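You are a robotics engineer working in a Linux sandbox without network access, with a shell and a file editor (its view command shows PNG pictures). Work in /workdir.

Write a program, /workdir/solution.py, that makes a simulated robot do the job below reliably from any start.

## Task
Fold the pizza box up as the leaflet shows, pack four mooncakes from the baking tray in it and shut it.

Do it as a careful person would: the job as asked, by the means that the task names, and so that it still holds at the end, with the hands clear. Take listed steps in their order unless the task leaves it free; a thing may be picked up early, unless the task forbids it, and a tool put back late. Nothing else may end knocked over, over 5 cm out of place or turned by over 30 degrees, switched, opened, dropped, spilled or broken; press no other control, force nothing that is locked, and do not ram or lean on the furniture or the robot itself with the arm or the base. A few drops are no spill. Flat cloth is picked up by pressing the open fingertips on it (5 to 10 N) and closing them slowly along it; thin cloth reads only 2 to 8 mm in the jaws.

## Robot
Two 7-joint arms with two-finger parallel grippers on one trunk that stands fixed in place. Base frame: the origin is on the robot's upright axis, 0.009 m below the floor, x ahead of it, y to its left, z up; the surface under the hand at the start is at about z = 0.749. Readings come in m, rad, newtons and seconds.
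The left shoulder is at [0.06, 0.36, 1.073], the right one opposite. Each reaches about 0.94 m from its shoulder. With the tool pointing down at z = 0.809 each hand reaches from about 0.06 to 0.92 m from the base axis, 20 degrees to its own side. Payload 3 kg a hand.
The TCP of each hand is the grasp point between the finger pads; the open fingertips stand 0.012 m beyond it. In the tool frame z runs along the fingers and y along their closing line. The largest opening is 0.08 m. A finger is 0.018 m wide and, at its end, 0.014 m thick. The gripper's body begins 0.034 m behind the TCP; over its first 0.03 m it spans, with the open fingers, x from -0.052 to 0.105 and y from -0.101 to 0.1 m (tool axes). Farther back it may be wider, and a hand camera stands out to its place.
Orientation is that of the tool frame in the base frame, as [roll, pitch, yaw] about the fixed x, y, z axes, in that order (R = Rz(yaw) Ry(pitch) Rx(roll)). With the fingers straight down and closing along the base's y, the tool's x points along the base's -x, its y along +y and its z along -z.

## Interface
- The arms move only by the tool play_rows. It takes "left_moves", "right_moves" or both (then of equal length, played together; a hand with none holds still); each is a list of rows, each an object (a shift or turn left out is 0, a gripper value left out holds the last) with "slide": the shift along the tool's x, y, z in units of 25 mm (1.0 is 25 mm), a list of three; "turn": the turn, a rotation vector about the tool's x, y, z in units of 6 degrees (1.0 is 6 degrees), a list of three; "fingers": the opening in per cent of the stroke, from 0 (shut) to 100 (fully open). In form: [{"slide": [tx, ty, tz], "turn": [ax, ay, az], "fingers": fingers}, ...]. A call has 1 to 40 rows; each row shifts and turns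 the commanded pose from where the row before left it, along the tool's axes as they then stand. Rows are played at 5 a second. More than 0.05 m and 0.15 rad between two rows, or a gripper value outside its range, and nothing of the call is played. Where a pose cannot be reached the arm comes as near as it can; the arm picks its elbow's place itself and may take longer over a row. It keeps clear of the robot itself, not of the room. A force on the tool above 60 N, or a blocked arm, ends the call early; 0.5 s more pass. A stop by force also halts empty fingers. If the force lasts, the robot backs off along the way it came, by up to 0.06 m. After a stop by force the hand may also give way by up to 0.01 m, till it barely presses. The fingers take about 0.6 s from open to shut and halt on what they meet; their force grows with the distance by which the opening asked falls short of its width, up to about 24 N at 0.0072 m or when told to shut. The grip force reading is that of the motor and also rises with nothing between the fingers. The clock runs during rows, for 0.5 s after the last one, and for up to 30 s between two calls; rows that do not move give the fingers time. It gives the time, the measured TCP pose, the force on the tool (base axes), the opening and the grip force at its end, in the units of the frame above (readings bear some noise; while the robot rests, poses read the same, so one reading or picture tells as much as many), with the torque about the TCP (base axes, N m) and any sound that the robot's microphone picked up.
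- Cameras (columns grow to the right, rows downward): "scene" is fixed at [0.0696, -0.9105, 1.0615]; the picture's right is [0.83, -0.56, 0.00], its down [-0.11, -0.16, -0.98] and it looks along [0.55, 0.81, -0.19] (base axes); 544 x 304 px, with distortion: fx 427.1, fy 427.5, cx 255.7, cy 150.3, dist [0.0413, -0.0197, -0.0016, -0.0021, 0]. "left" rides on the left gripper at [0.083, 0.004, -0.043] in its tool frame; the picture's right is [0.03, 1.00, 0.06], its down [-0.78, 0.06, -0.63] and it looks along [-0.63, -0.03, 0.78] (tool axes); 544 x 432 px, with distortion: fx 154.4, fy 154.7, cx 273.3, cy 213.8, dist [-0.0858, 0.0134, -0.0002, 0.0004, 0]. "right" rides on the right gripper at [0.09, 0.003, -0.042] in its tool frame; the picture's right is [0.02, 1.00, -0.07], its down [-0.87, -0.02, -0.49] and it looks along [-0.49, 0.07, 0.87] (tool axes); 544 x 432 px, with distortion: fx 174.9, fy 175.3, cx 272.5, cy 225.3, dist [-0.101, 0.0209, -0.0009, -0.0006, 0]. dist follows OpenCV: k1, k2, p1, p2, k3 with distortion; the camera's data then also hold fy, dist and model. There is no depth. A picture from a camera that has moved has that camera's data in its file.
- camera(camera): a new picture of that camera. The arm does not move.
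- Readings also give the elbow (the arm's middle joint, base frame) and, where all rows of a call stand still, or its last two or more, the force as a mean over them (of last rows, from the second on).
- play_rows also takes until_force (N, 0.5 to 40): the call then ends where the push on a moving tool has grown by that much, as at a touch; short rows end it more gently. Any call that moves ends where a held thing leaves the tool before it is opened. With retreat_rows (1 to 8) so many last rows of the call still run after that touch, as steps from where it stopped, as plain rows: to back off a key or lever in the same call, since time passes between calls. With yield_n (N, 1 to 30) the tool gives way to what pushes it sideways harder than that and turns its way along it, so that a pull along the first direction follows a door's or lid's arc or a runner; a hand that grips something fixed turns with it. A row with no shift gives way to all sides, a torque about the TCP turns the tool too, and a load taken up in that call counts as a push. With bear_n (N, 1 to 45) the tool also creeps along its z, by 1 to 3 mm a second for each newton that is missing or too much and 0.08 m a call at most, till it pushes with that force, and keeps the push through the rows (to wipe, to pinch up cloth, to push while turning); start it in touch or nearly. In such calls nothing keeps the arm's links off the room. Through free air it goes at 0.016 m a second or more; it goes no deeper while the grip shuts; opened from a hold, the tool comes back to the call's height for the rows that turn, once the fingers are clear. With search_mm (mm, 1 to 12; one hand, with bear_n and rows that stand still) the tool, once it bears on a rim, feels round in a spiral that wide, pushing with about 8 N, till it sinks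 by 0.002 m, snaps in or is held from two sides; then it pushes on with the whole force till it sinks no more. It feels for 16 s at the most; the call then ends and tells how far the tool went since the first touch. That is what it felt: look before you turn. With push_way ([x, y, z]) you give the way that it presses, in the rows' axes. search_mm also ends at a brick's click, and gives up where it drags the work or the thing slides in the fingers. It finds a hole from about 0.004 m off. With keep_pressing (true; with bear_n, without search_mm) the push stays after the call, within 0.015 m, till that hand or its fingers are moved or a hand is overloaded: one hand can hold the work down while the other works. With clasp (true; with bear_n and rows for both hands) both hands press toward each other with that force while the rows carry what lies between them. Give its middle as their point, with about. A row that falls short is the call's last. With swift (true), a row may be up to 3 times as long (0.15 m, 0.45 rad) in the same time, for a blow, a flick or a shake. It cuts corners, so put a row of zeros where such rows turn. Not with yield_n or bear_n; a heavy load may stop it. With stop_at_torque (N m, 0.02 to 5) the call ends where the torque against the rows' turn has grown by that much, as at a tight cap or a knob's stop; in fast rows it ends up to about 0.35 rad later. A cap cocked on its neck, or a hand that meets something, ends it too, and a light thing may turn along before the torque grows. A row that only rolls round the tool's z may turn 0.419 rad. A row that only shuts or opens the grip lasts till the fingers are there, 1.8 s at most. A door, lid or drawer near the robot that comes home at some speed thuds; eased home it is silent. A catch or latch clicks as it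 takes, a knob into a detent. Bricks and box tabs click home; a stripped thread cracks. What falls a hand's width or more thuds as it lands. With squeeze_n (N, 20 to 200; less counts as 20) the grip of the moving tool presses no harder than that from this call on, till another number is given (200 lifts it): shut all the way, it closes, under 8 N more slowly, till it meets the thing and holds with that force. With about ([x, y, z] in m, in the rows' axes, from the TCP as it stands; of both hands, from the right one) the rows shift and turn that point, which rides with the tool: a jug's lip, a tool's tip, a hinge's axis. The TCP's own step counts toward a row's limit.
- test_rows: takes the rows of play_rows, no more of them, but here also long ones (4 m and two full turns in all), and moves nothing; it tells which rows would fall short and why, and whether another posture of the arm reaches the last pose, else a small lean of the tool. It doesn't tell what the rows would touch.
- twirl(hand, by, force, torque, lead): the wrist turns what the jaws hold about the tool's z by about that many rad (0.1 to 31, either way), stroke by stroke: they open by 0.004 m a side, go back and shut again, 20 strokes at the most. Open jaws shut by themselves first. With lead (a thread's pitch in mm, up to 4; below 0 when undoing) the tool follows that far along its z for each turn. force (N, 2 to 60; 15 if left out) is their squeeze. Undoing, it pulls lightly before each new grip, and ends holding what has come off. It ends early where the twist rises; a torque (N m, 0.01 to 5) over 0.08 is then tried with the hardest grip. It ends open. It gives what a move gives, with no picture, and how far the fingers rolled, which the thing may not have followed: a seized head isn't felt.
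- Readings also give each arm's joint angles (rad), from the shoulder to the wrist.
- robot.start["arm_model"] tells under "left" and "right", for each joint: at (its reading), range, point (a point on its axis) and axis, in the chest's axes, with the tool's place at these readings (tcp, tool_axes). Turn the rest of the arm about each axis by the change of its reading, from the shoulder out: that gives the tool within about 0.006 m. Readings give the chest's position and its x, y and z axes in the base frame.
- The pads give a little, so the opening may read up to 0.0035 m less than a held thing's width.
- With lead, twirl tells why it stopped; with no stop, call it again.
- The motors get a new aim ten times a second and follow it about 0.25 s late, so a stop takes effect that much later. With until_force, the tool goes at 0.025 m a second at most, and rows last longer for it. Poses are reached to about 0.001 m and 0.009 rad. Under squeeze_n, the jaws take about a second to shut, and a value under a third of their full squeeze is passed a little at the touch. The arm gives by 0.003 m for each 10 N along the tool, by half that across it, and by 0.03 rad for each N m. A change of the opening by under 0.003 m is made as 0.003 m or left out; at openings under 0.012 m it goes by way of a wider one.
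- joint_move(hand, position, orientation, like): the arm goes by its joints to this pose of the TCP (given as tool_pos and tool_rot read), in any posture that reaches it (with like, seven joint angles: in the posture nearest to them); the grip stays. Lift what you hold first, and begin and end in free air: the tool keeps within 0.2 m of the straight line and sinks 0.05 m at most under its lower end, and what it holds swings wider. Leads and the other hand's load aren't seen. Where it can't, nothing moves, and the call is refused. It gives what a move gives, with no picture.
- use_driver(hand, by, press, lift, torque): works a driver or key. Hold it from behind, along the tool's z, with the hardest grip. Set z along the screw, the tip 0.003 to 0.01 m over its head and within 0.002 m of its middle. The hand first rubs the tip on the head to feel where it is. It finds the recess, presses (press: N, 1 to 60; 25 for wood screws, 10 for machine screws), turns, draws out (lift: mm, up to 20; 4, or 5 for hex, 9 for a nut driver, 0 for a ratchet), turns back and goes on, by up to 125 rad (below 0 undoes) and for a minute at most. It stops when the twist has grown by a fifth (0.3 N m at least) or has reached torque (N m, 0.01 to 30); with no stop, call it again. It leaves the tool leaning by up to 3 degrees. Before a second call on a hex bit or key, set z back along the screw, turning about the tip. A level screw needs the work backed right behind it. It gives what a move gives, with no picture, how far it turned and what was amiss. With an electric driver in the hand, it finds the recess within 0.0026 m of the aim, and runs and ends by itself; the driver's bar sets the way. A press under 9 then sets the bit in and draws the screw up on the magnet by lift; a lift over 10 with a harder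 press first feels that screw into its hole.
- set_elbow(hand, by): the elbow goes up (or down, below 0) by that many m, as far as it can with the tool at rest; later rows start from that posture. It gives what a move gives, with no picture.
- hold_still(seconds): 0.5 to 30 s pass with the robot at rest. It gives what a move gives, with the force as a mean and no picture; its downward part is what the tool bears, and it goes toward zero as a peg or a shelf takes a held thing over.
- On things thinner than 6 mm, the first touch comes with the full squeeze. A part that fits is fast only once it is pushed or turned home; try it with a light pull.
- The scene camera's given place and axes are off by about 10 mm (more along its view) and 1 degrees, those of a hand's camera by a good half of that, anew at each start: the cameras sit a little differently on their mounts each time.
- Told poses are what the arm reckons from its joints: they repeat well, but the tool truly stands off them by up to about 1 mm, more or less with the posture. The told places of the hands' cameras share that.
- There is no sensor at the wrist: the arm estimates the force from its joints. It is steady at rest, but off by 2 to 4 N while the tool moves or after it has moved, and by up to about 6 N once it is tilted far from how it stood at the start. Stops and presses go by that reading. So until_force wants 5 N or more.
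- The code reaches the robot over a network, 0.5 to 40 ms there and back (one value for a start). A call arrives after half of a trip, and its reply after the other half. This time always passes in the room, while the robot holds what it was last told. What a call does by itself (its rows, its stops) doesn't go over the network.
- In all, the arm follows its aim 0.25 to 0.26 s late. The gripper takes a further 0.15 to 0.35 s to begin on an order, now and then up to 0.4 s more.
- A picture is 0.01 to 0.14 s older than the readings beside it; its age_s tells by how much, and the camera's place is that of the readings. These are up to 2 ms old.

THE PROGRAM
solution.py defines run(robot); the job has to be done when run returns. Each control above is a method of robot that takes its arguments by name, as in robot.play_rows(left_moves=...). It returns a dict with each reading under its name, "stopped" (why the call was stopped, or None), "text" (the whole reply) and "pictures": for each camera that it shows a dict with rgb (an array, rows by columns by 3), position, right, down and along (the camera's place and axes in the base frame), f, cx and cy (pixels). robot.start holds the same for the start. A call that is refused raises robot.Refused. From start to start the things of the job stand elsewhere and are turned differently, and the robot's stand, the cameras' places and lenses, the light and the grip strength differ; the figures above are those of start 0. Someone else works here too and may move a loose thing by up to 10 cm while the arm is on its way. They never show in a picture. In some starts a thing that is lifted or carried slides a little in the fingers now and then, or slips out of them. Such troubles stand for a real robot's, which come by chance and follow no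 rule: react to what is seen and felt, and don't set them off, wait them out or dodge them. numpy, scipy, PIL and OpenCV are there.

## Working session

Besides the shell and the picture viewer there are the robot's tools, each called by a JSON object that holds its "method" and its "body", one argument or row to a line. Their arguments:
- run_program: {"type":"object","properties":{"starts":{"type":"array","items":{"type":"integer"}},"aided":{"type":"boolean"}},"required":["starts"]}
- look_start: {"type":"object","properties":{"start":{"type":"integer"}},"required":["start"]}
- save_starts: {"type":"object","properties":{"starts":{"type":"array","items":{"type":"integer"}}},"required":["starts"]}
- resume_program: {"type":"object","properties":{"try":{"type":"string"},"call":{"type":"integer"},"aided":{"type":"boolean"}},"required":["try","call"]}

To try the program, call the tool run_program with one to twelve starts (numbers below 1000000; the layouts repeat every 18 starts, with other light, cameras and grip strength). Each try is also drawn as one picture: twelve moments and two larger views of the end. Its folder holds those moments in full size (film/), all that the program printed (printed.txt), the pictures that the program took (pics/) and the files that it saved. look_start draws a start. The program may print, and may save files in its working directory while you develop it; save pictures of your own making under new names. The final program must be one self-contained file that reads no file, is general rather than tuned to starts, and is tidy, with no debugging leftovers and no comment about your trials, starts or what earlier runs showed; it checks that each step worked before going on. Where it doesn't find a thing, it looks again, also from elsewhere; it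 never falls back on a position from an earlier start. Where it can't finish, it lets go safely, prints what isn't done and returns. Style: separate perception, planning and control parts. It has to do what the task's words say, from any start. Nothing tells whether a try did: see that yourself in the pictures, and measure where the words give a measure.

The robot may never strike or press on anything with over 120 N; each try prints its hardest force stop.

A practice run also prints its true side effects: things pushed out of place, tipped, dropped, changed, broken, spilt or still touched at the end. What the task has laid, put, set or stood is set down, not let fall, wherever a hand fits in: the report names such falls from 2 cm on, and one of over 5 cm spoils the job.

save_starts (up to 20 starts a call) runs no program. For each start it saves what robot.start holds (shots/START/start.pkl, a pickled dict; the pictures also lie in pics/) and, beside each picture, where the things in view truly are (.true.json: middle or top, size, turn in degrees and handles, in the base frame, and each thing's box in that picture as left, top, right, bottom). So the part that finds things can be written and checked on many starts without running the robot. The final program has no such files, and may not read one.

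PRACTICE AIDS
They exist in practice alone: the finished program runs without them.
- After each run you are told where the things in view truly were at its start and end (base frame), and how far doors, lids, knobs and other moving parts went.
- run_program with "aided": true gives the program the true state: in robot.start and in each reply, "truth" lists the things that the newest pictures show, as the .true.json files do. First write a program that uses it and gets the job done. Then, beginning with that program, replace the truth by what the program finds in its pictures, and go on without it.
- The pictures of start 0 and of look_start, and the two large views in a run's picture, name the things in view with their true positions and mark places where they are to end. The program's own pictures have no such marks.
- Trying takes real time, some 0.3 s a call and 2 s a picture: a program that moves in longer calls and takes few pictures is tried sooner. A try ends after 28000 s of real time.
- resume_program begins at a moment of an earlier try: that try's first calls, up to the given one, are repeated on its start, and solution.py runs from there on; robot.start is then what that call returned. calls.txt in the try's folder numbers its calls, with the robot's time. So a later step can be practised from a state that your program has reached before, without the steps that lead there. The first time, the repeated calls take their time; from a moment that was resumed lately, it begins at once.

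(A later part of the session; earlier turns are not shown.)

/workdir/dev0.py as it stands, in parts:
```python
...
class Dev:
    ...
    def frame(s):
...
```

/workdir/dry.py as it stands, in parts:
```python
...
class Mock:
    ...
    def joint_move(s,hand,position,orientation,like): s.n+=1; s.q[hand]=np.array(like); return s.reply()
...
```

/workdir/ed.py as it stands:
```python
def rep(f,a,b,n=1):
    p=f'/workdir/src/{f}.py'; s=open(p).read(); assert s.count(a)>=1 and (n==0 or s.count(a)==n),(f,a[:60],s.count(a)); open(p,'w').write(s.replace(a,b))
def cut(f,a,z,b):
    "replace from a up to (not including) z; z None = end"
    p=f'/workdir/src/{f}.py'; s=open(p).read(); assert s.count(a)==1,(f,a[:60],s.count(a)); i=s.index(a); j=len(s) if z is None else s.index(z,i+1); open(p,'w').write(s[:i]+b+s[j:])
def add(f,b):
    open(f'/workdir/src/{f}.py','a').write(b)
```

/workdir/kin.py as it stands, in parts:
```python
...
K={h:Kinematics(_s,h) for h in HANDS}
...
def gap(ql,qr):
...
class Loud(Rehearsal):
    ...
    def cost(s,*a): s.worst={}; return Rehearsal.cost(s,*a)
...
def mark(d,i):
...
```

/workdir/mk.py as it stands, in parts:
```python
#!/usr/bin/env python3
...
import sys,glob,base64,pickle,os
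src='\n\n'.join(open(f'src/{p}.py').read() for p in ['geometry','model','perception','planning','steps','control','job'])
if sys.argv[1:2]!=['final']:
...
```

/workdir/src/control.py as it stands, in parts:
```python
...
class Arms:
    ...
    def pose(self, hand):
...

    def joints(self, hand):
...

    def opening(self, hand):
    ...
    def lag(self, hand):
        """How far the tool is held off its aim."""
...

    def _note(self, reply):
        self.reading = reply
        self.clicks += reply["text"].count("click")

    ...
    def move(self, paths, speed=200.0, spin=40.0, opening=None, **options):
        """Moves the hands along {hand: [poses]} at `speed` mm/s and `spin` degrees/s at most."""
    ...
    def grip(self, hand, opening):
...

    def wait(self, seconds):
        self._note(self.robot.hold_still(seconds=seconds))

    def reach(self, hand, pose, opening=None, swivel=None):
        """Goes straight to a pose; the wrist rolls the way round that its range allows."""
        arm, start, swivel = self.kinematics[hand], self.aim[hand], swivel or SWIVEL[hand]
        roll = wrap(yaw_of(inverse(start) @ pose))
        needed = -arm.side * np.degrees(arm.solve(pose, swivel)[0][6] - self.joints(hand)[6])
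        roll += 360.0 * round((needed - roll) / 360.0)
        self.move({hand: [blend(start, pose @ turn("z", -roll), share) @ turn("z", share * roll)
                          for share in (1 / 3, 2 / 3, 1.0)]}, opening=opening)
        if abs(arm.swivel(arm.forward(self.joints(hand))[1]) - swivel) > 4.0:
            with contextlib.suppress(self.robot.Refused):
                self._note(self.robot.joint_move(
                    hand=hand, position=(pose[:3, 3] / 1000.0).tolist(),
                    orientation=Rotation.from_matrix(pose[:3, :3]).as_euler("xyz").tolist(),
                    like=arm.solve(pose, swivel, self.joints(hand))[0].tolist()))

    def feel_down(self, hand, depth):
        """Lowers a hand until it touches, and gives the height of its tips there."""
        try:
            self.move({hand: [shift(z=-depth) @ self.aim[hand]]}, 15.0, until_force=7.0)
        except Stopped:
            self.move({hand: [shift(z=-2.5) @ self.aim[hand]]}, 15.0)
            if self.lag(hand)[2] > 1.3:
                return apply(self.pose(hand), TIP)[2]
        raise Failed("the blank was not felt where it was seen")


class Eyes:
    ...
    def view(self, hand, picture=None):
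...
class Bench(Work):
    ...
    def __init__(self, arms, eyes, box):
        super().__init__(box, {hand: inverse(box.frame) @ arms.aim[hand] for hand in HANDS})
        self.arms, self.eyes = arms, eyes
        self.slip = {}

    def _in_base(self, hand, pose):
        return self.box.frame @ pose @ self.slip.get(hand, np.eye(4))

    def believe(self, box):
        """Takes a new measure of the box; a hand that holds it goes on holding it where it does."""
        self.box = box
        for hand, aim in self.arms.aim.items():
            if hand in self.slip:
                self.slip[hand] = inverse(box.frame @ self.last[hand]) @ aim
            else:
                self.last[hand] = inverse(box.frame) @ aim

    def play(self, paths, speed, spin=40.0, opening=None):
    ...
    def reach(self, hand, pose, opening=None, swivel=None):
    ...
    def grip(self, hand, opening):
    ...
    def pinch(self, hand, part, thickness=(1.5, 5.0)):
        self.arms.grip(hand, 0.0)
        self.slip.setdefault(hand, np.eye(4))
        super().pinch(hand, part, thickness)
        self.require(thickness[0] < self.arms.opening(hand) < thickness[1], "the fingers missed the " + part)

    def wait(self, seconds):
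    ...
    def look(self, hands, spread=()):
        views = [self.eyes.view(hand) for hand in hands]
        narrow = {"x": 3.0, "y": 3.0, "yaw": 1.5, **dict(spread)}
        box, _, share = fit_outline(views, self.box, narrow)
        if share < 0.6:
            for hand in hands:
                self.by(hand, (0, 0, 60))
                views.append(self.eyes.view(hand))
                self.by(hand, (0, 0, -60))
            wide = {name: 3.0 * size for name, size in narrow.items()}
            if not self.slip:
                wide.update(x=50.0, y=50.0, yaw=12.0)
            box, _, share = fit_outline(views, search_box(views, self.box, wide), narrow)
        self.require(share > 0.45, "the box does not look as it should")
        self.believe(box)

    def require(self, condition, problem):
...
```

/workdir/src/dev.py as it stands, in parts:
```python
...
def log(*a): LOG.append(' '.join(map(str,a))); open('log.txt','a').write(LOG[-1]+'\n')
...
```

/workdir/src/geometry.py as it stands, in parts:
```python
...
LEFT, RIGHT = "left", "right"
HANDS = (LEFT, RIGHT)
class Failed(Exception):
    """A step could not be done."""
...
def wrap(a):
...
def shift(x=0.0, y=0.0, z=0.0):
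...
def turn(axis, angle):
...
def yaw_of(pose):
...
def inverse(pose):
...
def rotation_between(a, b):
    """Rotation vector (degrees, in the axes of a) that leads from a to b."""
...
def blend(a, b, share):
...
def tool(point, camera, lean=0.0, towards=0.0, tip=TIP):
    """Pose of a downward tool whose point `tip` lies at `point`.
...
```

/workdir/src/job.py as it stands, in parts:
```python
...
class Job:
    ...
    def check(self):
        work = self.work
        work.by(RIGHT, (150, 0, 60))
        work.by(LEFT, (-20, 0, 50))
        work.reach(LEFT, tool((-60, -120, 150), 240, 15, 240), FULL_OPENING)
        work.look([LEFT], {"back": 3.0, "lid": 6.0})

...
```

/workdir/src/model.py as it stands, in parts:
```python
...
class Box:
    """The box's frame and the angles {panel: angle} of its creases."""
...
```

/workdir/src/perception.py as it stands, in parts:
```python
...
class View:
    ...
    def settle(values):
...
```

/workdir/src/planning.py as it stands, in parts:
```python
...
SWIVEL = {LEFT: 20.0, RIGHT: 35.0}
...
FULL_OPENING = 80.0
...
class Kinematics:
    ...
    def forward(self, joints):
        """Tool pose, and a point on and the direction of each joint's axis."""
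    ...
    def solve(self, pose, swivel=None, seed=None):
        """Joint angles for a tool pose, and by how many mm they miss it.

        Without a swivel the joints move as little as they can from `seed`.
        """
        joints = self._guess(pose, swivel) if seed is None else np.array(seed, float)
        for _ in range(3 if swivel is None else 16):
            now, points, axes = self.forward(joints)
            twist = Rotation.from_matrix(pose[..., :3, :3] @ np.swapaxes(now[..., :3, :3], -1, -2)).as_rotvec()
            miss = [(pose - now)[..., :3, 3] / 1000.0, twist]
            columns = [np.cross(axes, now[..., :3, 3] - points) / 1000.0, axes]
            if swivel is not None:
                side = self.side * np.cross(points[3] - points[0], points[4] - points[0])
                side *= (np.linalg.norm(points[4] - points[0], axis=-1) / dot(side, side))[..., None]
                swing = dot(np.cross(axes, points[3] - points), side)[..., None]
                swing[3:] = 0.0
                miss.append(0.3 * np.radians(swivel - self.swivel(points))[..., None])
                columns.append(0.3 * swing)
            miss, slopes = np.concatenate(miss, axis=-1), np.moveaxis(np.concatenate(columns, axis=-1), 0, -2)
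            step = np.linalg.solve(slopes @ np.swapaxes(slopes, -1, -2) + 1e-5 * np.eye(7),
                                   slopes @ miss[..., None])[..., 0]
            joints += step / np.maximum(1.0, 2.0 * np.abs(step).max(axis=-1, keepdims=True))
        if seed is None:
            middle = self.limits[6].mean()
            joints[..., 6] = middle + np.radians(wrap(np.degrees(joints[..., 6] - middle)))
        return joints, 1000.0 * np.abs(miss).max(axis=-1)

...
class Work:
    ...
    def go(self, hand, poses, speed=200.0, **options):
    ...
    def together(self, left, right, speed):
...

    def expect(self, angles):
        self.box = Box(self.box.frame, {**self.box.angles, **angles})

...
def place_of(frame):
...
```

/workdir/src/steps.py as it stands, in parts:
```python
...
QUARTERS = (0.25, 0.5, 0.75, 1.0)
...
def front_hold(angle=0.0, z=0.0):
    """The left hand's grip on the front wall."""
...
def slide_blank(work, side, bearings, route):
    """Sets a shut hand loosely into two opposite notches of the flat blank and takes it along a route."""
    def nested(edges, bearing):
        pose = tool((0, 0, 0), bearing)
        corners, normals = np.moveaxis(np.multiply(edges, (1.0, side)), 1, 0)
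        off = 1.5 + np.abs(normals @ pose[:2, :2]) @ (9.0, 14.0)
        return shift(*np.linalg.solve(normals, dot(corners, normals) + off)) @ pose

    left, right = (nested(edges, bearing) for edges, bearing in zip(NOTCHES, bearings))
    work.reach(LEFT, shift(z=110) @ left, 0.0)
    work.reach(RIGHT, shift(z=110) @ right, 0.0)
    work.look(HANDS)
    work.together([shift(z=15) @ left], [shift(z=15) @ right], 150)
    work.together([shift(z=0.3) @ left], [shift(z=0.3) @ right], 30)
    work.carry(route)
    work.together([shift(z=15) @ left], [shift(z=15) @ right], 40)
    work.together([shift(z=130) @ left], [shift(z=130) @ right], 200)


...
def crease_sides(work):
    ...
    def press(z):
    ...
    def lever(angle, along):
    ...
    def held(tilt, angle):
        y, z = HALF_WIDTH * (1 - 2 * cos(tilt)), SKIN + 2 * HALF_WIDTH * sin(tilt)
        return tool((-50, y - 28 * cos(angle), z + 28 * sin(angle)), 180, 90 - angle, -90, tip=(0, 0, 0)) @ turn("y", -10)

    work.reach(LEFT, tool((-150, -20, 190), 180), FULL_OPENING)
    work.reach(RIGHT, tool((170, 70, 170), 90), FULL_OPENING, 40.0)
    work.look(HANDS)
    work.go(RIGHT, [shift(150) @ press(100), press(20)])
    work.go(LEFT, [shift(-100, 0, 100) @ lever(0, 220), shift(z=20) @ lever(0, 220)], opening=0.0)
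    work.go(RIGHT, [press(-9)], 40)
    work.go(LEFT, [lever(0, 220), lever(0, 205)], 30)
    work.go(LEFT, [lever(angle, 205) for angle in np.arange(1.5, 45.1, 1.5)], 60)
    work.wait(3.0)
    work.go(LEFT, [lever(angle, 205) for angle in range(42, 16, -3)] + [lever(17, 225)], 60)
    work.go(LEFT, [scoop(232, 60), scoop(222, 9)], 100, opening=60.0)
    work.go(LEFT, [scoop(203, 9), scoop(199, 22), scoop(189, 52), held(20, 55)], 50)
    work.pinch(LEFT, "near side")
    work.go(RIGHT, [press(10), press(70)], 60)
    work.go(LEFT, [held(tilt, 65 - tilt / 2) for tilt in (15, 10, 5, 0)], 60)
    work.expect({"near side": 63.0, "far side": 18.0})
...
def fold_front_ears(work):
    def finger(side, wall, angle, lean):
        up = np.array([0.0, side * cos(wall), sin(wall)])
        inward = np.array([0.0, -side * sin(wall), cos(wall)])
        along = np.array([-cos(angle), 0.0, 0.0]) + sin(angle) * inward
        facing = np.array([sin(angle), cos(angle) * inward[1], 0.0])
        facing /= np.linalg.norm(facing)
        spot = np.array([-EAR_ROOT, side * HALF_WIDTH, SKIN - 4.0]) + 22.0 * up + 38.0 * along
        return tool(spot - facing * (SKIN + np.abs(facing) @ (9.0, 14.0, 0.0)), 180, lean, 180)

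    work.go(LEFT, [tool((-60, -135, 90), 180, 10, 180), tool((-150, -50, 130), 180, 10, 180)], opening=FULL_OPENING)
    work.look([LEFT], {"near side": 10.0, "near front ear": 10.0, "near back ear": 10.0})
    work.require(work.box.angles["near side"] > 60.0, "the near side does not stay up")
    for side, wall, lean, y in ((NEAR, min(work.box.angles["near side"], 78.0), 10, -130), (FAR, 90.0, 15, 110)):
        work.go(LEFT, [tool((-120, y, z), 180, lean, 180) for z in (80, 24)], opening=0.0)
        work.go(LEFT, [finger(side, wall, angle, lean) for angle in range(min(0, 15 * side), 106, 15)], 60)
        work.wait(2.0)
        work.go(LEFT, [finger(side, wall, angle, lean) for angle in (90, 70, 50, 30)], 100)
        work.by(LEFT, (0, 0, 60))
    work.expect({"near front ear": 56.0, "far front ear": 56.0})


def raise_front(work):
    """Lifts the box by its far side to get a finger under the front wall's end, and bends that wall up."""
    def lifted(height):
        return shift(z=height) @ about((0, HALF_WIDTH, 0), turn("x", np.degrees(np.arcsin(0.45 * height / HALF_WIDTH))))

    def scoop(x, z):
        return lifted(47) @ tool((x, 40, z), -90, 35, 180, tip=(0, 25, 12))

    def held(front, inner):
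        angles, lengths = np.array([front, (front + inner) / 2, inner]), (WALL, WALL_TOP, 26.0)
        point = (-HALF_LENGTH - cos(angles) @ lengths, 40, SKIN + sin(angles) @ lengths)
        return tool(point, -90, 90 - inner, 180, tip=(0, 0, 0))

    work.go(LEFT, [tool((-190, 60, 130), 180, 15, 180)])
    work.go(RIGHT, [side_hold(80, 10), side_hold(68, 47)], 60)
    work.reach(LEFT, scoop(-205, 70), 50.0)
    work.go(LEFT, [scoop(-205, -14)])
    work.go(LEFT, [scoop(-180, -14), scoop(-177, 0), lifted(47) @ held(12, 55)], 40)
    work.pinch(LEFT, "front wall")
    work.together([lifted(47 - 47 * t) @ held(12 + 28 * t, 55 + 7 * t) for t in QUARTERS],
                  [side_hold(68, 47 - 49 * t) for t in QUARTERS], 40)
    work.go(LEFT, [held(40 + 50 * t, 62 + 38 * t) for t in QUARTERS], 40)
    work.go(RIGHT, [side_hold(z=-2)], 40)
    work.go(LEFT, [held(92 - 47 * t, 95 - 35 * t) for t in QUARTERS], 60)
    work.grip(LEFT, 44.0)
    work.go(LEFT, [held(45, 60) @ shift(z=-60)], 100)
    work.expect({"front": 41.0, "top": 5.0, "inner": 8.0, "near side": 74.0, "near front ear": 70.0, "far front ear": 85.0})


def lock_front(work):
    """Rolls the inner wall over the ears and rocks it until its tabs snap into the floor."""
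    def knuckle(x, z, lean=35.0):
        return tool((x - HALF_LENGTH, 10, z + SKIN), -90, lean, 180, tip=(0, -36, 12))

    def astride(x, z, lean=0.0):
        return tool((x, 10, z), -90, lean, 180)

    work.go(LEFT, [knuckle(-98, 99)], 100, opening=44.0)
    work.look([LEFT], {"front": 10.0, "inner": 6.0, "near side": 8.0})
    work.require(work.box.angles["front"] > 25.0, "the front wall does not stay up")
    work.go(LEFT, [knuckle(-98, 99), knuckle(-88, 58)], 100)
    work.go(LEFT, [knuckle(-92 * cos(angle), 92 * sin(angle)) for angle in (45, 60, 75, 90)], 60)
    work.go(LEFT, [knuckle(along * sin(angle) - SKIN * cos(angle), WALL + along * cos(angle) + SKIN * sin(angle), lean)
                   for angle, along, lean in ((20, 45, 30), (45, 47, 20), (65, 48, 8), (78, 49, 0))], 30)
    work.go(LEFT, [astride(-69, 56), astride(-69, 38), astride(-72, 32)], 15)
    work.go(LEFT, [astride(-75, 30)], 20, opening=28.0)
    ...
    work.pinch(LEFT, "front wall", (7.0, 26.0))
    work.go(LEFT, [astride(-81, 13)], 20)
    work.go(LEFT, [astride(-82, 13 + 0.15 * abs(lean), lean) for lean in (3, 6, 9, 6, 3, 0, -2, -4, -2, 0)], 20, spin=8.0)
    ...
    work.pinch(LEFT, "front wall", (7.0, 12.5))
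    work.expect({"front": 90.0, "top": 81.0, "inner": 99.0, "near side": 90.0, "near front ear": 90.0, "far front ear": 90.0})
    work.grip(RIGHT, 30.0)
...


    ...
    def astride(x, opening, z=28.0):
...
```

```bash
cd /workdir && cat > tmp/q.py <<'E'
from ed import *
cut('control','    def reach(self, hand, pose, opening=None, swivel=None):\n        """Goes straight','    def feel_down','''    def reach(self, hand, pose, opening=None, swivel=None):
        """Goes straight to a pose, rolling the wrist the way its range allows, and takes the planned posture."""
        arm, start = self.kinematics[hand], self.aim[hand]
        posture, _ = arm.solve(pose, swivel or SWIVEL[hand])
        roll = wrap(yaw_of(inverse(start) @ pose))
        needed = -arm.side * np.degrees(posture[6] - self.joints(hand)[6])
        roll += 360.0 * round((needed - roll) / 360.0)
        self.move({hand: [blend(start, pose @ turn("z", -roll), share) @ turn("z", share * roll)
                          for share in (1 / 3, 2 / 3, 1.0)]}, opening=opening)
        if np.abs(posture - self.joints(hand)).max() > 0.12:
            with contextlib.suppress(self.robot.Refused):
                self._note(self.robot.joint_move(
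                    hand=hand, position=(pose[:3, 3] / 1000.0).tolist(), like=posture.tolist(),
                    orientation=Rotation.from_matrix(pose[:3, :3]).as_euler("xyz").tolist()))

''')
rep('control','raise Failed("the blank was not felt where it was seen")','raise Failed("nothing was felt where the table should be")')
rep('control','''        self.slip = {}

    def _in_base(self, hand, pose):
        return self.box.frame @ pose @ self.slip.get(hand, np.eye(4))
''','''        self.slip = {}
        self.level = dict.fromkeys(HANDS, 0.0)

    def _in_base(self, hand, pose):
        return self.box.frame @ shift(z=self.level[hand]) @ pose @ self.slip.get(hand, np.eye(4))
''')
rep('control','''                self.slip[hand] = inverse(box.frame @ self.last[hand]) @ aim
            else:
                self.last[hand] = inverse(box.frame) @ aim
''','''                self.slip[hand] = self.slip[hand] @ inverse(self._in_base(hand, self.last[hand])) @ aim
            else:
                self.last[hand] = inverse(self._in_base(hand, np.eye(4))) @ aim
''')
rep('control','''    def wait(self, seconds):
        self.arms.wait(seconds)
''','''    def wait(self, seconds):
        self.arms.wait(seconds)

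    def feel_table(self, hand):
        self.level[hand] = self.arms.feel_down(hand, 14.0) - self.box.frame[2, 3]
        self.require(abs(self.level[hand]) < 2.4, "the fingers came down on the blank")
        self.go(hand, [self.last[hand]], 30)

    def clicks(self):
        return self.arms.clicks
''')
rep('control','''        super().pinch(hand, part, thickness)
        self.require(thickness[0] < self.arms.opening(hand) < thickness[1]''','''        self.opening[hand] = self.arms.opening(hand)
        self.require(thickness[0] < self.opening[hand] < thickness[1]''')
rep('control','''narrow = {"x": 3.0, "y": 3.0, "yaw": 1.5, **dict(spread)}''','''play = 1.0 if self.slip else 3.0
        narrow = {"x": play, "y": play, "yaw": play / 2, **dict(spread)}''')
rep('planning','''    def expect(self, angles):
        self.box = Box(self.box.frame, {**''','''    def feel_table(self, hand):
        """Learns how high the table is under a hand that hovers just over it."""

    def clicks(self):
        """How many clicks have been heard."""
        return 0

    def expect(self, angles):
        self.box = Box(self.box.frame, {**''')
rep('steps','''    work.together([shift(z=15) @ left], [shift(z=15) @ right], 150)
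    work.together([shift(z=0.3) @ left], [shift(z=0.3) @ right], 30)
''','''    work.together([shift(z=7) @ left], [shift(z=7) @ right], 100)
    for hand in HANDS:
        work.feel_table(hand)
    work.together([shift(z=1.4) @ left], [shift(z=1.4) @ right], 30)
''')
rep('steps','''shift(z=20) @ lever(0, 220)], opening=0.0)
    work.go(RIGHT, [press(-9)], 40)
    work.go(LEFT, [lever(0, 220), lever(0, 205)], 30)
''','''shift(z=7) @ lever(0, 220)], opening=0.0)
    work.feel_table(LEFT)
    work.go(RIGHT, [press(-9)], 40)
    work.go(LEFT, [shift(z=1) @ lever(0, along) for along in (220, 205)], 20)
''')
rep('steps','for angle in range(min(0, 15 * side), 106, 15)], 60)','for angle in range(min(5, 10 * side), 141, 15)], 60)')
rep('steps','for angle in (90, 70, 50, 30)], 100)','for angle in (120, 100, 80, 60)], 100)')
rep('steps','{"near front ear": 56.0, "far front ear": 56.0}','{"near front ear": 76.0, "far front ear": 76.0}')
rep('steps','''    work.go(LEFT, [held(40 + 50 * t, 62 + 38 * t) for t in QUARTERS], 40)
''','''    work.grip(LEFT, 16.0)
    work.pinch(LEFT, "front wall")
    work.go(LEFT, [held(40 + 50 * t, 62 + 38 * t) for t in QUARTERS], 40)
''')
rep('steps','{"front": 10.0, "inner": 6.0, "near side": 8.0}','{"front": 10.0, "top": 6.0, "inner": 4.0, "near side": 8.0}')
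cut('steps','    work.go(LEFT, [astride(-81, 13)], 20)','    work.expect({"front": 90.0','''    for lean in (-4, -8, -12, -14):
        leans = (0, 5, 9, 0, lean, 0) if work.opening[LEFT] > 12.5 else (0, lean, 0)
        work.go(LEFT, [astride(-82, 12 + 0.3 * max(each, 0), each) for each in leans], 20, spin=8.0)
        work.pinch(LEFT, "front wall", (7.0, 26.0))
        if work.clicks() >= 2:
            break
    work.require(work.clicks() >= 2, "the tabs did not click home")
    work.go(LEFT, [front_hold(z=-2)], 20)
''')
rep('job','''        work.reach(LEFT, tool((-60, -120, 150), 240, 15, 240), FULL_OPENING)''','''        work.reach(LEFT, tool((-60, -60, 150), 210), FULL_OPENING)''')
E
./q tmp/q.py && ./mk.py 6 060_start6 6
```

```text
resume 060_start6 115
```

{"method": "resume_program", "body": {
  "try": "060_start6",
  "call": 115,
  "aided": true
}}

```text
start 6: the program ran to its end; ended at 253 s after 14 calls; force stops 0; side effects: cake box front is still touched; cake box inner is still touched; picture: runs/061_start6/film.png
truly, at the start (base frame, m): pizza box middle [0.532, -0.189, 0.743], turned 133.0 degrees; mooncake middle [0.554, 0.086, 0.757], turned 39.0 degrees; pizza box inside top [0.531, -0.19, 0.744], turned 133.0 degrees; mooncake middle [0.627, 0.059, 0.757], turned -17.0 degrees; mooncake middle [0.556, 0.165, 0.757], turned 32.0 degrees; mooncake middle [0.645, 0.127, 0.757], turned -28.0 degrees; pizza box left side middle [0.604, -0.267, 0.743], turned to -0.0 degrees (shut 90.0, open 0.0); pizza box back wall middle [0.451, -0.264, 0.743], turned to -0.0 degrees (shut 90.0, open 0.0); pizza box left back ear middle [0.523, -0.341, 0.743], turned to 0.0 degrees (shut 90.0, open 0.0); pizza box right side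 middle [0.461, -0.111, 0.743], turned to 0.0 degrees (shut 90.0, open 0.0); pizza box front wall middle [0.614, -0.114, 0.743], turned to -0.0 degrees (shut 90.0, open 0.0); pizza box right back ear middle [0.38, -0.186, 0.743], turned to 0.0 degrees (shut 90.0, open 0.0); pizza box left front ear middle [0.687, -0.19, 0.743], turned to -0.0 degrees (shut 90.0, open 0.0); pizza box wall top middle [0.634, -0.095, 0.743], turned to -0.0 degrees (shut 90.0, open 0.0); pizza box lid middle [0.373, -0.336, 0.743], turned to -0.0 degrees (shut 90.0, open 0.0); pizza box left lid wing middle [0.436, -0.408, 0.743], turned to 0.0 degrees (shut 90.0, open 0.0)
truly, at the end (base frame, m): pizza box middle [0.498, -0.318, 0.743], turned 164.0 degrees; mooncake middle [0.554, 0.086, 0.757], turned 39.0 degrees; pizza box inside top [0.498, -0.32, 0.745], turned 164.0 degrees; mooncake middle [0.627, 0.059, 0.757], turned -17.0 degrees; mooncake middle [0.556, 0.165, 0.757], turned 32.0 degrees; mooncake middle [0.645, 0.127, 0.757], turned -28.0 degrees; pizza box front wall middle [0.522, -0.235, 0.767], turned to 89.7 degrees (shut 90.0, open 0.0); pizza box inner wall middle [0.52, -0.241, 0.768], turned to 101.5 degrees (shut 90.0, open 0.0); pizza box wall top middle [0.521, -0.238, 0.792], turned to 79.0 degrees (shut 90.0, open 0.0); pizza box left front ear middle [0.572, -0.253, 0.767], turned to 89.6 degrees (shut 90.0, open 0.0); pizza box right front ear middle [0.471, -0.224, 0.767], turned to 89.6 degrees (shut 90.0, open 0.0); pizza box left back ear middle [0.545, -0.447, 0.768], turned to 1.2 degrees (shut 90.0, open 0.0); pizza box left side middle [0.577, -0.341, 0.768], turned to 89.5 degrees (shut 90.0, open 0.0); pizza box back wall middle [0.467, -0.425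, 0.744], turned to -0.7 degrees (shut 90.0, open 0.0); pizza box right side middle [0.42, -0.295, 0.768], turned to 89.3 degrees (shut 90.0, open 0.0); pizza box left lid wing middle [0.529, -0.556, 0.744], turned to 1.4 degrees (shut 90.0, open 0.0)
truly, parts that move: pizza box left side turns from 90 (shut) to 0 (open) degrees: -0 at the start, -0 to 98.7 on the way, 89.5 at the end; pizza box back wall turns from 90 (shut) to 0 (open) degrees: -0 at the start, -0.7 to 14.1 on the way, -0.7 at the end; pizza box left back ear turns from 90 (shut) to 0 (open) degrees: 0 at the start, 0 to 1.2 on the way, 1.2 at the end; pizza box right side turns from 90 (shut) to 0 (open) degrees: 0 at the start, 0 to 140.1 on the way, 89.3 at the end; pizza box front wall turns from 90 (shut) to 0 (open) degrees: -0 at the start, -0 to 91.4 on the way, 89.7 at the end; pizza box right back ear turns from 90 (shut) to 0 (open) degrees: 0 at the start, -8.4 to 0 on the way, -0.7 at the end; pizza box left front ear turns from 90 (shut) to 0 (open) degrees: -0 at the start, -0 to 108.5 on the way, 89.6 at the end; pizza box wall top turns from 90 (shut) to 0 (open) degrees: -0 at the start, -0 to 96.6 on the way, 79 at the end
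done 129 r 62,82,70 e -0.4,0.0,0.6 F -3,-1,1 w30 #-1,0,1 y0 t0
```

```bash
cd /workdir && ./lg 061 6 | sed 's/LS[89][09] //'; ./mk.py 6 060_start14 4
```

```text
== 6 lock the inner wall 115 [ 498.4 -319.  -106.2]
116 l -217,9,77 e -3.2,-0.6,-2.9 F -0,-0,1 w44.3/0.1 #0,-1,1 LFE83 RFE57 FW29 WT16 IW8
117 LOOK 0.82 #1,-1,1 FW=30(29)±1 WT=11(16)±3 IW=13(8)±3 RS=65(?)±1
118 l -206,10,36 e -1.7,-0.3,-3.2 F -0,-3,2 w44.3/0.0 #1,-1,1 LFE83 RFE57 FW29 WT16 IW8
119 l -119,9,71 e -3.0,-1.0,-1.9 F -1,-1,0 w44.3/0.0 #1,-1,1 RS61 LFE88 RFE81 FW74 WT22 IW11
120 l -78,10,62 e -3.2,-0.5,1.0 F -5,-2,4 w44.3/0.0 #1,-1,1 RS78 LFE90 RFE110 FW91 WT54 IW23
121 l -72,10,48 e 0.0,0.1,15.8 F -7,-11,27 w44.0/0.0 #1,-1,1 RS86 LFE108 RFE111 FW91 WT59 IW39
122 l -75,10,32 e -0.6,-0.2,2.3 F -0,-0,6 w28 #1,-1,1 RS89 LFE90 RFE90 FW88 WT89 IW48
123 l -79,9,12 e 2.7,-1.1,2.3 F 5,1,6 w28 #1,-1,1 RS90 LFE90 RFE90 FW89 WT97 IW62
124 l -80,10,13 e 1.2,0.4,2.8 F 1,-2,4 w19 #-3,-1,1 y-1 RS90 LFE90 RFE90 FW90 WT84 IW80
125 l -83,10,12 e -1.4,-0.5,-0.1 F -5,-4,7 w9 #0,0,1 RS89 LFE90 RFE90 FW90 WT79 IW101 heard: click, click
126 l -83,9,12 e -1.2,-0.8,-0.1 F -4,-3,6 w9 #1,-1,1 RS89 LFE90 RFE90 FW90 WT79 IW102
127 l -83,9,12 e -0.3,-0.9,0.9 F -1,-2,4 w9 #1,-1,1 RS89 LFE90 RFE90 FW90 WT79 IW102
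128 r 53,81,17 e 0.4,-0.4,2.8 F 2,-0,0 w30 #-1,0,1 
129 r 62,82,70 e -0.4,0.0,0.6 F -3,-1,1 w30 #-1,0,1 
resume 060_start14 90
```

```bash
cd /workdir && ./lg 060_start2 5 6 260 | tail -9;  ./lg 060_start6 5 6 260 | tail -9
```

```text
110 l -147,35,63 e 0.4,0.1,0.4 F 1,0,-1 w3 #-0,2,28 t15 LS53 LFE56 RFE56 FW14 WT17 IW22
111 l -134,40,49 e -0.2,-0.1,-0.7 F -3,0,-0 w3 #0,-0,2 t1 LS68 LFE61 RFE63 FW39 WT10 IW12
111 r 52,87,15 e -0.2,0.9,2.0 F -2,0,6 w3 #0,-0,2 t1 LS68 LFE61 RFE63 FW39 WT10 IW12
112 l -87,40,70 e -4.1,0.2,0.3 F -4,0,-2 w3 #0,-0,2 t1 LS68 RS66 LFE88 RFE87 FW85 WT6 IW7
113 r 53,82,16 e 0.3,1.4,2.4 F 0,1,7 w3 #1,-0,2 t1 LS90 RS66 LFE89 RFE88 FW85 WT6 IW7
114 l -133,39,52 e -2.0,-0.6,-0.8 F 3,2,-4 w3 #-1,-0,2 t1 LS89 LFE86 RFE64 FW43 WT6 IW9
115 l -135,40,52 e -3.5,-0.1,-1.6 F -1,-0,-0 w44.3/0.1 #0,-0,1 LS89 LFE86 RFE62 FW41 WT6 IW9
116 l -166,40,102 e -4.4,-0.2,-2.9 F -2,1,-0 w44.3/0.0 #0,-0,1 LS89 LFE86 RFE62 FW40 WT6 IW9
== 6 lock the inner wall 116 [ 458.3 -351.9 -103.3]
109 l -153,36,63 e -5.2,1.1,1.0 F -10,-5,2 w2 #4,4,25 y-1 t15 LS53 LFE56 RFE57 FW3 WT34 IW22
110 l -143,41,53 e -8.5,1.3,3.2 F -16,-7,7 w2 #5,2,1 LS68 LFE56 RFE57 FW22 WT31 IW12
110 r 59,89,15 e 6.2,2.6,1.9 F 12,2,5 w3 #5,2,1 LS68 LFE56 RFE57 FW22 WT31 IW12
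111 l -88,40,85 e -4.6,0.3,14.4 F -9,-6,25 w2 #6,1,1 LS68 RS63 LFE82 RFE80 FW72 WT25 IW5
112 r 59,83,17 e 6.5,2.4,2.5 F 12,4,3 w3 #6,1,1 LS90 RS63 LFE89 RFE80 FW72 WT25 IW5
113 l -142,41,58 e -10.1,1.3,5.2 F -14,-8,11 w2 #6,1,1 y-1 LS90 LFE85 RFE57 FW29 WT24 IW8
114 l -135,39,52 e -3.0,-1.1,-1.4 F -1,-2,1 w44.3/0.0 #0,-0,1 LS89 LFE84 RFE57 FW30 WT16 IW8
115 l -165,38,103 e -3.2,-1.6,-2.5 F 0,-4,1 w44.3/0.1 #0,-1,1 LS89 LFE84 RFE57 FW30 WT16 IW8
== 6 lock the inner wall 115 [ 498.4 -319.  -106.2]
```

```bash
cd /workdir && cat > tmp/q.py <<'E'
from kin import *
class L2(Loud):
    def _stand(s,h,p,sw=None):
        Loud._stand(s,h,p,sw); q=s.joints[h][0]; pts=K[h].forward(q)[1]; s.q=getattr(s,'q',[])+[(round(np.linalg.norm(pts[4]-pts[0])),h,s.log[-1],q)]
for d in ('060_start2','060_start6','060_start14'):
    st,sc,W=mark(d,5); F=mark(d,6)[2].box.frame
    for f in (W.box.frame,F):
        R=L2(K,sc,f[None],W.box,W.last,W.opening); c=R.cost(raise_front); print(d,place_of(f),c,{k[:2]:round(v) for k,v in R.worst.items()},*max(R.q,key=lambda x:x[0]), min(R.log)); c=R.cost(lock_front); print('  ',c,{k[:2]:round(v) for k,v in R.worst.items()})
E
./q tmp/q.py
```

```text
060_start2 [ 451.3  -271.89 -100.77] [0.38] {'jo': 23, 'ar': 18, 'tr': 45, 'th': 16, 'bo': 100, 'ed': 50} 653 left (36, 'l4-', (-81, 40, 82), 'sw-14', 167, 33) [ 1.15  0.93 -0.32  1.33  0.14  1.03  0.68] (29, 'r4+', (57, 82, 25), 'sw34', 123, 25)
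   [0.68] {'jo': 26, 'ar': 9, 'tr': 27, 'th': 21, 'bo': 138, 'ed': 50}
060_start2 [ 458.3  -351.89 -103.27] [0.17] {'jo': 9, 'ar': 42, 'tr': 55, 'th': 50, 'bo': 132, 'ed': 58} 699 left (14, 'l4-', (-81, 40, 82), 'sw-9', 210, 21) [ 1.09  1.11 -0.18  0.95  0.04  1.2   0.73] (14, 'l4-', (-81, 40, 82), 'sw-9', 210, 21)
   [24.91] {'jo': -63, 'ar': 10, 'tr': 53, 'th': 50, 'bo': 147, 'ed': 58}
060_start6 [ 440.4  -318.97 -114.73] [0.75] {'jo': 13, 'ar': 18, 'tr': 62, 'th': 50, 'bo': 136, 'ed': 12} 700 left (14, 'l4-', (-81, 40, 82), 'sw-7', 219, 33) [ 1.06  1.12 -0.15  0.94 -0.01  1.18  0.56] (14, 'l4-', (-81, 40, 82), 'sw-7', 219, 33)
   [1.02] {'jo': 19, 'ar': 9, 'tr': 43, 'th': 32, 'bo': 175, 'ed': 12}
060_start6 [ 498.4  -318.97 -106.23] [0.62] {'jo': 3, 'ar': 34, 'tr': 84, 'th': 36, 'bo': 116, 'ed': 82} 708 left (8, 'l4-', (-81, 40, 82), 'sw-7', 187, 21) [ 0.99  1.17 -0.15  0.83  0.    1.25  0.64] (8, 'l4-', (-81, 40, 82), 'sw-7', 187, 21)
   [2.29] {'jo': -5, 'ar': 9, 'tr': 76, 'th': 18, 'bo': 130, 'ed': 82}
060_start14 [ 532.33 -285.12  -98.68] [0.89] {'jo': 3, 'ar': 18, 'tr': 103, 'th': 37, 'bo': 157, 'ed': 50} 711 left (4, 'l4-', (-81, 40, 82), 'sw-11', 205, 21) [ 0.95  1.21 -0.21  0.77  0.07  1.29  0.69] (4, 'l4-', (-81, 40, 82), 'sw-11', 205, 21)
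   [0.86] {'jo': 7, 'ar': 9, 'tr': 85, 'th': 26, 'bo': 172, 'ed': 50}
060_start14 [ 580.33 -197.12 -114.68] [0.38] {'jo': 10, 'ar': 18, 'tr': 143, 'th': 25, 'bo': 56, 'ed': 56} 705 left (10, 'l4-', (-128, 78, 91), 'sw19', 103, 33) [ 0.39  1.19  0.38  0.87 -0.1   1.08 -1.42] (10, 'l4-', (-128, 78, 91), 'sw19', 103, 33)
   [0.57] {'jo': 24, 'ar': 9, 'tr': 127, 'th': 21, 'bo': 100, 'ed': 56}
```

```bash
cd /workdir && cat > tmp/q.py <<'E'
from kin import *
class L2(Loud):
    def _compare_arms(s):
        Loud._compare_arms(s)
        if len(s.joints)==2: s.q=getattr(s,'q',[])+[(gap(s.joints[LEFT][0],s.joints[RIGHT][0]),len(s.log),s.log[-1],s.joints[LEFT][0],s.joints[RIGHT][0])]
for d in ('060_start2','060_start14'):
    st,sc,W=mark(d,5); F=mark(d,6)[2].box.frame
    for f in (W.box.frame,F):
        R=L2(K,sc,f[None],W.box,W.last,W.opening); c=R.cost(raise_front); print(*min(R.q))
E
./q tmp/q.py
```

```text
(18, (25, 22)) 25 (29, 'r4+', (57, 82, 25), 'sw34', 123, 25) [ 1.15  0.93 -0.32  1.33  0.14  1.03  0.68] [-1.13  0.8   0.85  2.44 -0.87  0.3  -0.96]
(42, (25, 33)) 24 (14, 'l4-', (-81, 40, 82), 'sw-9', 210, 21) [ 1.09  1.11 -0.18  0.95  0.04  1.2   0.73] [-1.22  0.93  0.92  2.13 -0.52  0.9  -1.21]
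(18, (25, 22)) 25 (44, 'r4+', (57, 82, 25), 'sw34', 148, 25) [ 0.95  1.21 -0.21  0.77  0.07  1.29  0.69] [-0.97  0.86  0.82  2.18 -0.61  0.43 -1.18]
(18, (25, 22)) 25 (47, 'r4+', (57, 82, 25), 'sw34', 111, 25) [ 0.79  1.11 -0.09  0.96 -0.09  1.13  0.36] [-0.8   0.9   0.78  2.13 -0.82  0.32 -0.62]
```

```bash
cd /workdir && cat > tmp/q.py <<'E'
from kin import *
class L2(Loud):
    def _stand(s,h,p,sw=None):
        Loud._stand(s,h,p,sw); q=s.joints[h][0]; now=K[h].forward(q)[0]; want=s.frames[0]@p
        if 21<len(s.log)<28: print(len(s.log),s.log[-1],(now-want)[:3,3],rotation_between(now,want),q,gap(s.joints[LEFT][0],s.joints[RIGHT][0]))
st,sc,W=mark('060_start2',5); f=mark('060_start2',6)[2].box.frame
R=L2(K,sc,f[None],W.box,W.last,W.opening); c=R.cost(raise_front)
E
./q tmp/q.py
```

```text
22 (33, 'l4-', (-113, 40, 77), 'sw-3', 165, 33) [-0.  0.  0.] [ 0.  0. -0.] [ 0.96  0.97 -0.08  1.27  0.26  0.82  0.52] (81, (25, 33))
23 (19, 'l4-', (-97, 40, 81), 'sw-8', 185, 21) [-0.  0. -0.] [0. 0. 0.] [ 1.03  1.08 -0.16  1.03  0.16  1.05  0.65] (54, (25, 33))
24 (14, 'l4-', (-81, 40, 82), 'sw-9', 210, 21) [-22.73  17.21  -0.66] [-0.16 -0.18 -1.16] [ 1.09  1.11 -0.18  0.95  0.04  1.2   0.73] (42, (25, 33))
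25 (31, 'r4+', (57, 82, 25), 'sw35', 126, 25) [-0.  0. -0.] [ 0. -0. -0.] [-1.28  0.8   0.86  2.4  -0.75  0.37 -1.17] (45, (25, 34))
26 (24, 'l4-', (-97, 40, 82), 'sw-4', 184, 21) [-0.  0.  0.] [0. 0. 0.] [ 0.99  1.04 -0.09  1.11  0.16  0.95  0.62] (45, (25, 22))
27 (35, 'l4-', (-112, 40, 78), 'sw0', 162, 33) [-0.  0.  0.] [ 0.  0. -0.] [ 0.9   0.95 -0.    1.31  0.25  0.76  0.49] (69, (25, 22))
```

```bash
cd /workdir && cat > tmp/q.py <<'E'
from ed import *
rep('planning','''        for _ in range(3 if swivel is None else 16):
            now, points, axes = self.forward(joints)
''','''        step = np.zeros(7)
        for _ in range(4 if swivel is None else 17):
            joints += step / np.maximum(1.0, 2.0 * np.abs(step).max(axis=-1, keepdims=True))
            now, points, axes = self.forward(joints)
''')
rep('planning','''                                   slopes @ miss[..., None])[..., 0]
            joints += step / np.maximum(1.0, 2.0 * np.abs(step).max(axis=-1, keepdims=True))
''','''                                   slopes @ miss[..., None])[..., 0]
''')
rep('planning','''"""How many clicks have been heard."""
        return 0''','''"""How many clicks have been heard."""
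        return 2''')
rep('steps','held(40 + 50 * t, 62 + 38 * t)','held(40 + 50 * t, 62 + 30 * t)')
rep('steps','held(92 - 47 * t, 95 - 35 * t)','held(90 - 45 * t, 90 - 30 * t)')
rep('control','''    def _note(self, reply):''','''    def settle(self, hand):
        """Takes the pose of a free hand as its aim, if the two have come apart."""
        if np.linalg.norm(self.lag(hand)) > 2.2:
            self.aim[hand] = self.pose(hand)

    def _note(self, reply):''')
rep('control','''        views = [self.eyes.view(hand) for hand in hands]
        play =''','''        views = [self.eyes.view(hand) for hand in hands]
        for hand in hands:
            self.arms.settle(hand)
        play =''')
E
./q tmp/q.py && ./mk.py 6 060_start14 4; (./q tmp/plan.py 0 1 2 3 4 5 6 7 8 > tmp/p1.txt & ./q tmp/plan.py 9 10 11 12 13 14 15 16 17 > tmp/p2.txt; wait); cat tmp/p1.txt tmp/p2.txt
```

```text
resume 060_start14 90
0 562 -139 -69 |0> 506 -214 -104 slide -1 -90 -90  slide 1 -90 -90  |2> 540 -214 -88 |4> 547 -214 -80 |6> 537 -202 -77 39s
1 492 -52 -70 |0> 482 -126 -93 slide 1 -130 -90  |2> 513 -126 -80 |4> 523 -126 -72 36s
2 503 -211 -106 |0> 451 -270 -100 slide 1 -90 -90  |2> 499 -278 -82 |6> 475 -246 -80 35s
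3 547 -152 -84 |0> 516 -114 -92 slide 1 -90 -90  |2> 533 -114 -84 |4> 543 -114 -74 35s
4 557 -193 -155 |0> 489 -294 -106 slide 1 -50 -50 bo3 ed-79 |2> 489 -318 -84 |6> 489 -230 -86 35s
5 557 0 -89 |0> 602 -94 -100 slide 1 -90 -90  |3> 568 -150 -92 |4> 585 -150 -82 35s
6 532 -189 -137 |0> 444 -314 -111 slide 1 -90 -90 th-2 bo2 ed-5 [crease_sides tr21] |1> 451 -334 -110 |2> 499 -346 -89 |6> 485 -238 -86 34s
7 535 -112 -95 |0> 537 -182 -108 slide 1 -90 -90  |2> 568 -182 -95 |4> 582 -194 -84 |6> 561 -174 -84 34s
8 532 -240 -99 |0> 465 -258 -106 slide 1 -90 -90 th14 |2> 462 -390 -84 |6> 472 -250 -77 35s
9 528 -246 -66 |0> 499 -238 -104 slide 1 -130 -90  |2> 533 -238 -88 |4> 540 -250 -82 |6> 513 -218 -79 35s
10 597 -179 -95 |0> 503 -250 -106 slide 1 -90 -90  |2> 537 -262 -90 |4> 544 -274 -84 |6> 496 -230 -84 36s
11 610 -244 -98 |0> 503 -258 -108 slide 1 -90 -90  |2> 544 -270 -92 |4> 551 -282 -87 |6> 527 -206 -84 35s
12 549 -170 -69 |0> 506 -270 -103 slide 1 -90 -90  |2> 530 -282 -90 |4> 530 -282 -84 |6> 509 -218 -84 35s
13 489 -173 -96 |0> 444 -302 -111 slide 1 -90 -90  |2> 499 -334 -87 |6> 475 -246 -82 35s
14 641 -210 -121 |0> 523 -282 -100 slide 1 -90 -90  |2> 540 -294 -92 |4> 543 -294 -87 |6> 543 -194 -98 34s
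15 459 -280 -103 |0> 479 -282 -109 slide 1 -90 -90  |2> 520 -290 -88 |6> 530 -202 -104 33s
16 491 -81 -99 |0> 561 -170 -108 slide 1 -90 -90  |2> 592 -170 -100 |3> 582 -170 -100 |4> 592 -182 -84 |6> 578 -162 -82 34s
17 475 -211 -112 |0> 509 -226 -111 slide 1 -130 -90  |2> 554 -226 -92 |4> 564 -226 -84 |6> 526 -206 -92 34s
```

{"method": "resume_program", "body": {
  "try": "060_start14",
  "call": 90,
  "aided": true
}}

```text
start 14: the program ran to its end; ended at 237 s after 38 calls; force stops 0; side effects: cake box front is still touched; cake box inner is still touched; cake box left side is still touched; picture: runs/062_start14/film.png
truly, at the start (base frame, m): pizza box middle [0.641, -0.21, 0.741], turned 149.0 degrees; mooncake middle [0.538, 0.224, 0.755], turned -105.0 degrees; pizza box inside top [0.64, -0.212, 0.743], turned 149.0 degrees; mooncake middle [0.621, 0.114, 0.755], turned -56.0 degrees; mooncake middle [0.654, 0.172, 0.755], turned 60.0 degrees; mooncake middle [0.545, 0.114, 0.755], turned -53.0 degrees; baking tray middle [0.589, 0.157, 0.745], turned -106.0 degrees; pizza box back wall middle [0.584, -0.305, 0.741], turned to -0.0 degrees (shut 90.0, open 0.0); pizza box left side middle [0.731, -0.265, 0.741], turned to 0.0 degrees (shut 90.0, open 0.0); pizza box left back ear middle [0.674, -0.359, 0.741], turned to 0.0 degrees (shut 90.0, open 0.0); pizza box right side middle [0.55, -0.156, 0.741], turned to 0.0 degrees (shut 90.0, open 0.0); pizza box right back ear middle [0.494, -0.25, 0.741], turned to 0.0 degrees (shut 90.0, open 0.0); pizza box front wall middle [0.698, -0.116, 0.741], turned to -0.0 degrees (shut 90.0, open 0.0); pizza box left front ear middle [0.789, -0.169, 0.741], turned to -0.0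 degrees (shut 90.0, open 0.0); pizza box lid middle [0.529, -0.396, 0.741], turned to 0.0 degrees (shut 90.0, open 0.0); pizza box wall top middle [0.712, -0.092, 0.741], turned to -0.0 degrees (shut 90.0, open 0.0)
truly, at the end (base frame, m): pizza box middle [0.53, -0.286, 0.741], turned 171.0 degrees; mooncake middle [0.538, 0.224, 0.755], turned -105.0 degrees; pizza box inside top [0.53, -0.288, 0.743], turned 171.0 degrees; mooncake middle [0.621, 0.114, 0.755], turned -56.0 degrees; mooncake middle [0.654, 0.172, 0.755], turned 60.0 degrees; mooncake middle [0.545, 0.114, 0.755], turned -53.0 degrees; pizza box inner wall middle [0.541, -0.218, 0.773], turned to 81.5 degrees (shut 90.0, open 0.0); pizza box front wall middle [0.543, -0.2, 0.765], turned to 87.7 degrees (shut 90.0, open 0.0); pizza box wall top middle [0.543, -0.202, 0.791], turned to 65.7 degrees (shut 90.0, open 0.0); pizza box left front ear middle [0.595, -0.212, 0.766], turned to 89.5 degrees (shut 90.0, open 0.0); pizza box left side middle [0.611, -0.299, 0.765], turned to 89.2 degrees (shut 90.0, open 0.0); pizza box left back ear middle [0.594, -0.408, 0.765], turned to 1.2 degrees (shut 90.0, open 0.0); pizza box right front ear middle [0.49, -0.196, 0.767], turned to 89.4 degrees (shut 90.0, open 0.0); pizza box back wall middle [0.514, -0.396, 0.741], turned to -0.0 degrees (shut 90.0, open 0.0); pizza box right side middle [0.449, -0.274, 0.765], turned to 87.0 degrees (shut 90.0, open 0.0); pizza box left lid wing middle [0.592, -0.518, 0.742], turned to 1.4 degrees (shut 90.0, open 0.0)
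truly, parts that move: pizza box back wall turns from 90 (shut) to 0 (open) degrees: -0 at the start, -0.4 to 13.5 on the way, -0 at the end; pizza box left side turns from 90 (shut) to 0 (open) degrees: 0 at the start, 0 to 97.9 on the way, 89.2 at the end; pizza box left back ear turns from 90 (shut) to 0 (open) degrees: 0 at the start, -0.3 to 1.3 on the way, 1.2 at the end; pizza box right side turns from 90 (shut) to 0 (open) degrees: 0 at the start, 0 to 139.5 on the way, 87 at the end; pizza box right back ear turns from 90 (shut) to 0 (open) degrees: 0 at the start, -7.2 to 0 on the way, -0.8 at the end; pizza box front wall turns from 90 (shut) to 0 (open) degrees: -0 at the start, -0 to 90.7 on the way, 87.7 at the end; pizza box left front ear turns from 90 (shut) to 0 (open) degrees: -0 at the start, -0 to 138.6 on the way, 89.5 at the end; pizza box lid turns from 90 (shut) to 0 (open) degrees: 0 at the start, -0.1 to 0.6 on the way, -0 at the end
FAILED 6 lock the inner wall a move ended early (stopped in row 4 (left hand): the held thing left the tool; the commanded pose is now the measured one)
123 l -70,10,34 e 1.5,-0.0,1.7 F 0,2,5 w44.4/0.4 #2,-1,1 y0 t0 LS89 RS86 LFE90 RFE94 FW90 WT61 IW62
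124 l -73,10,32 e 1.5,-0.2,1.9 F -0,1,6 w30 #1,-0,1 y-1 t0 LS89 RS86 LFE90 RFE90 FW88 WT64 IW72
125 l -74,10,24 e 0.0,0.0,0.0 F 0,1,4 w29 #1,-1,1 y-1 t0 LS89 RS87 LFE90 RFE89 FW88 WT66 IW82 stopped in row 4 (left hand): the held thing left the tool; the commanded pose is now the measured one
```

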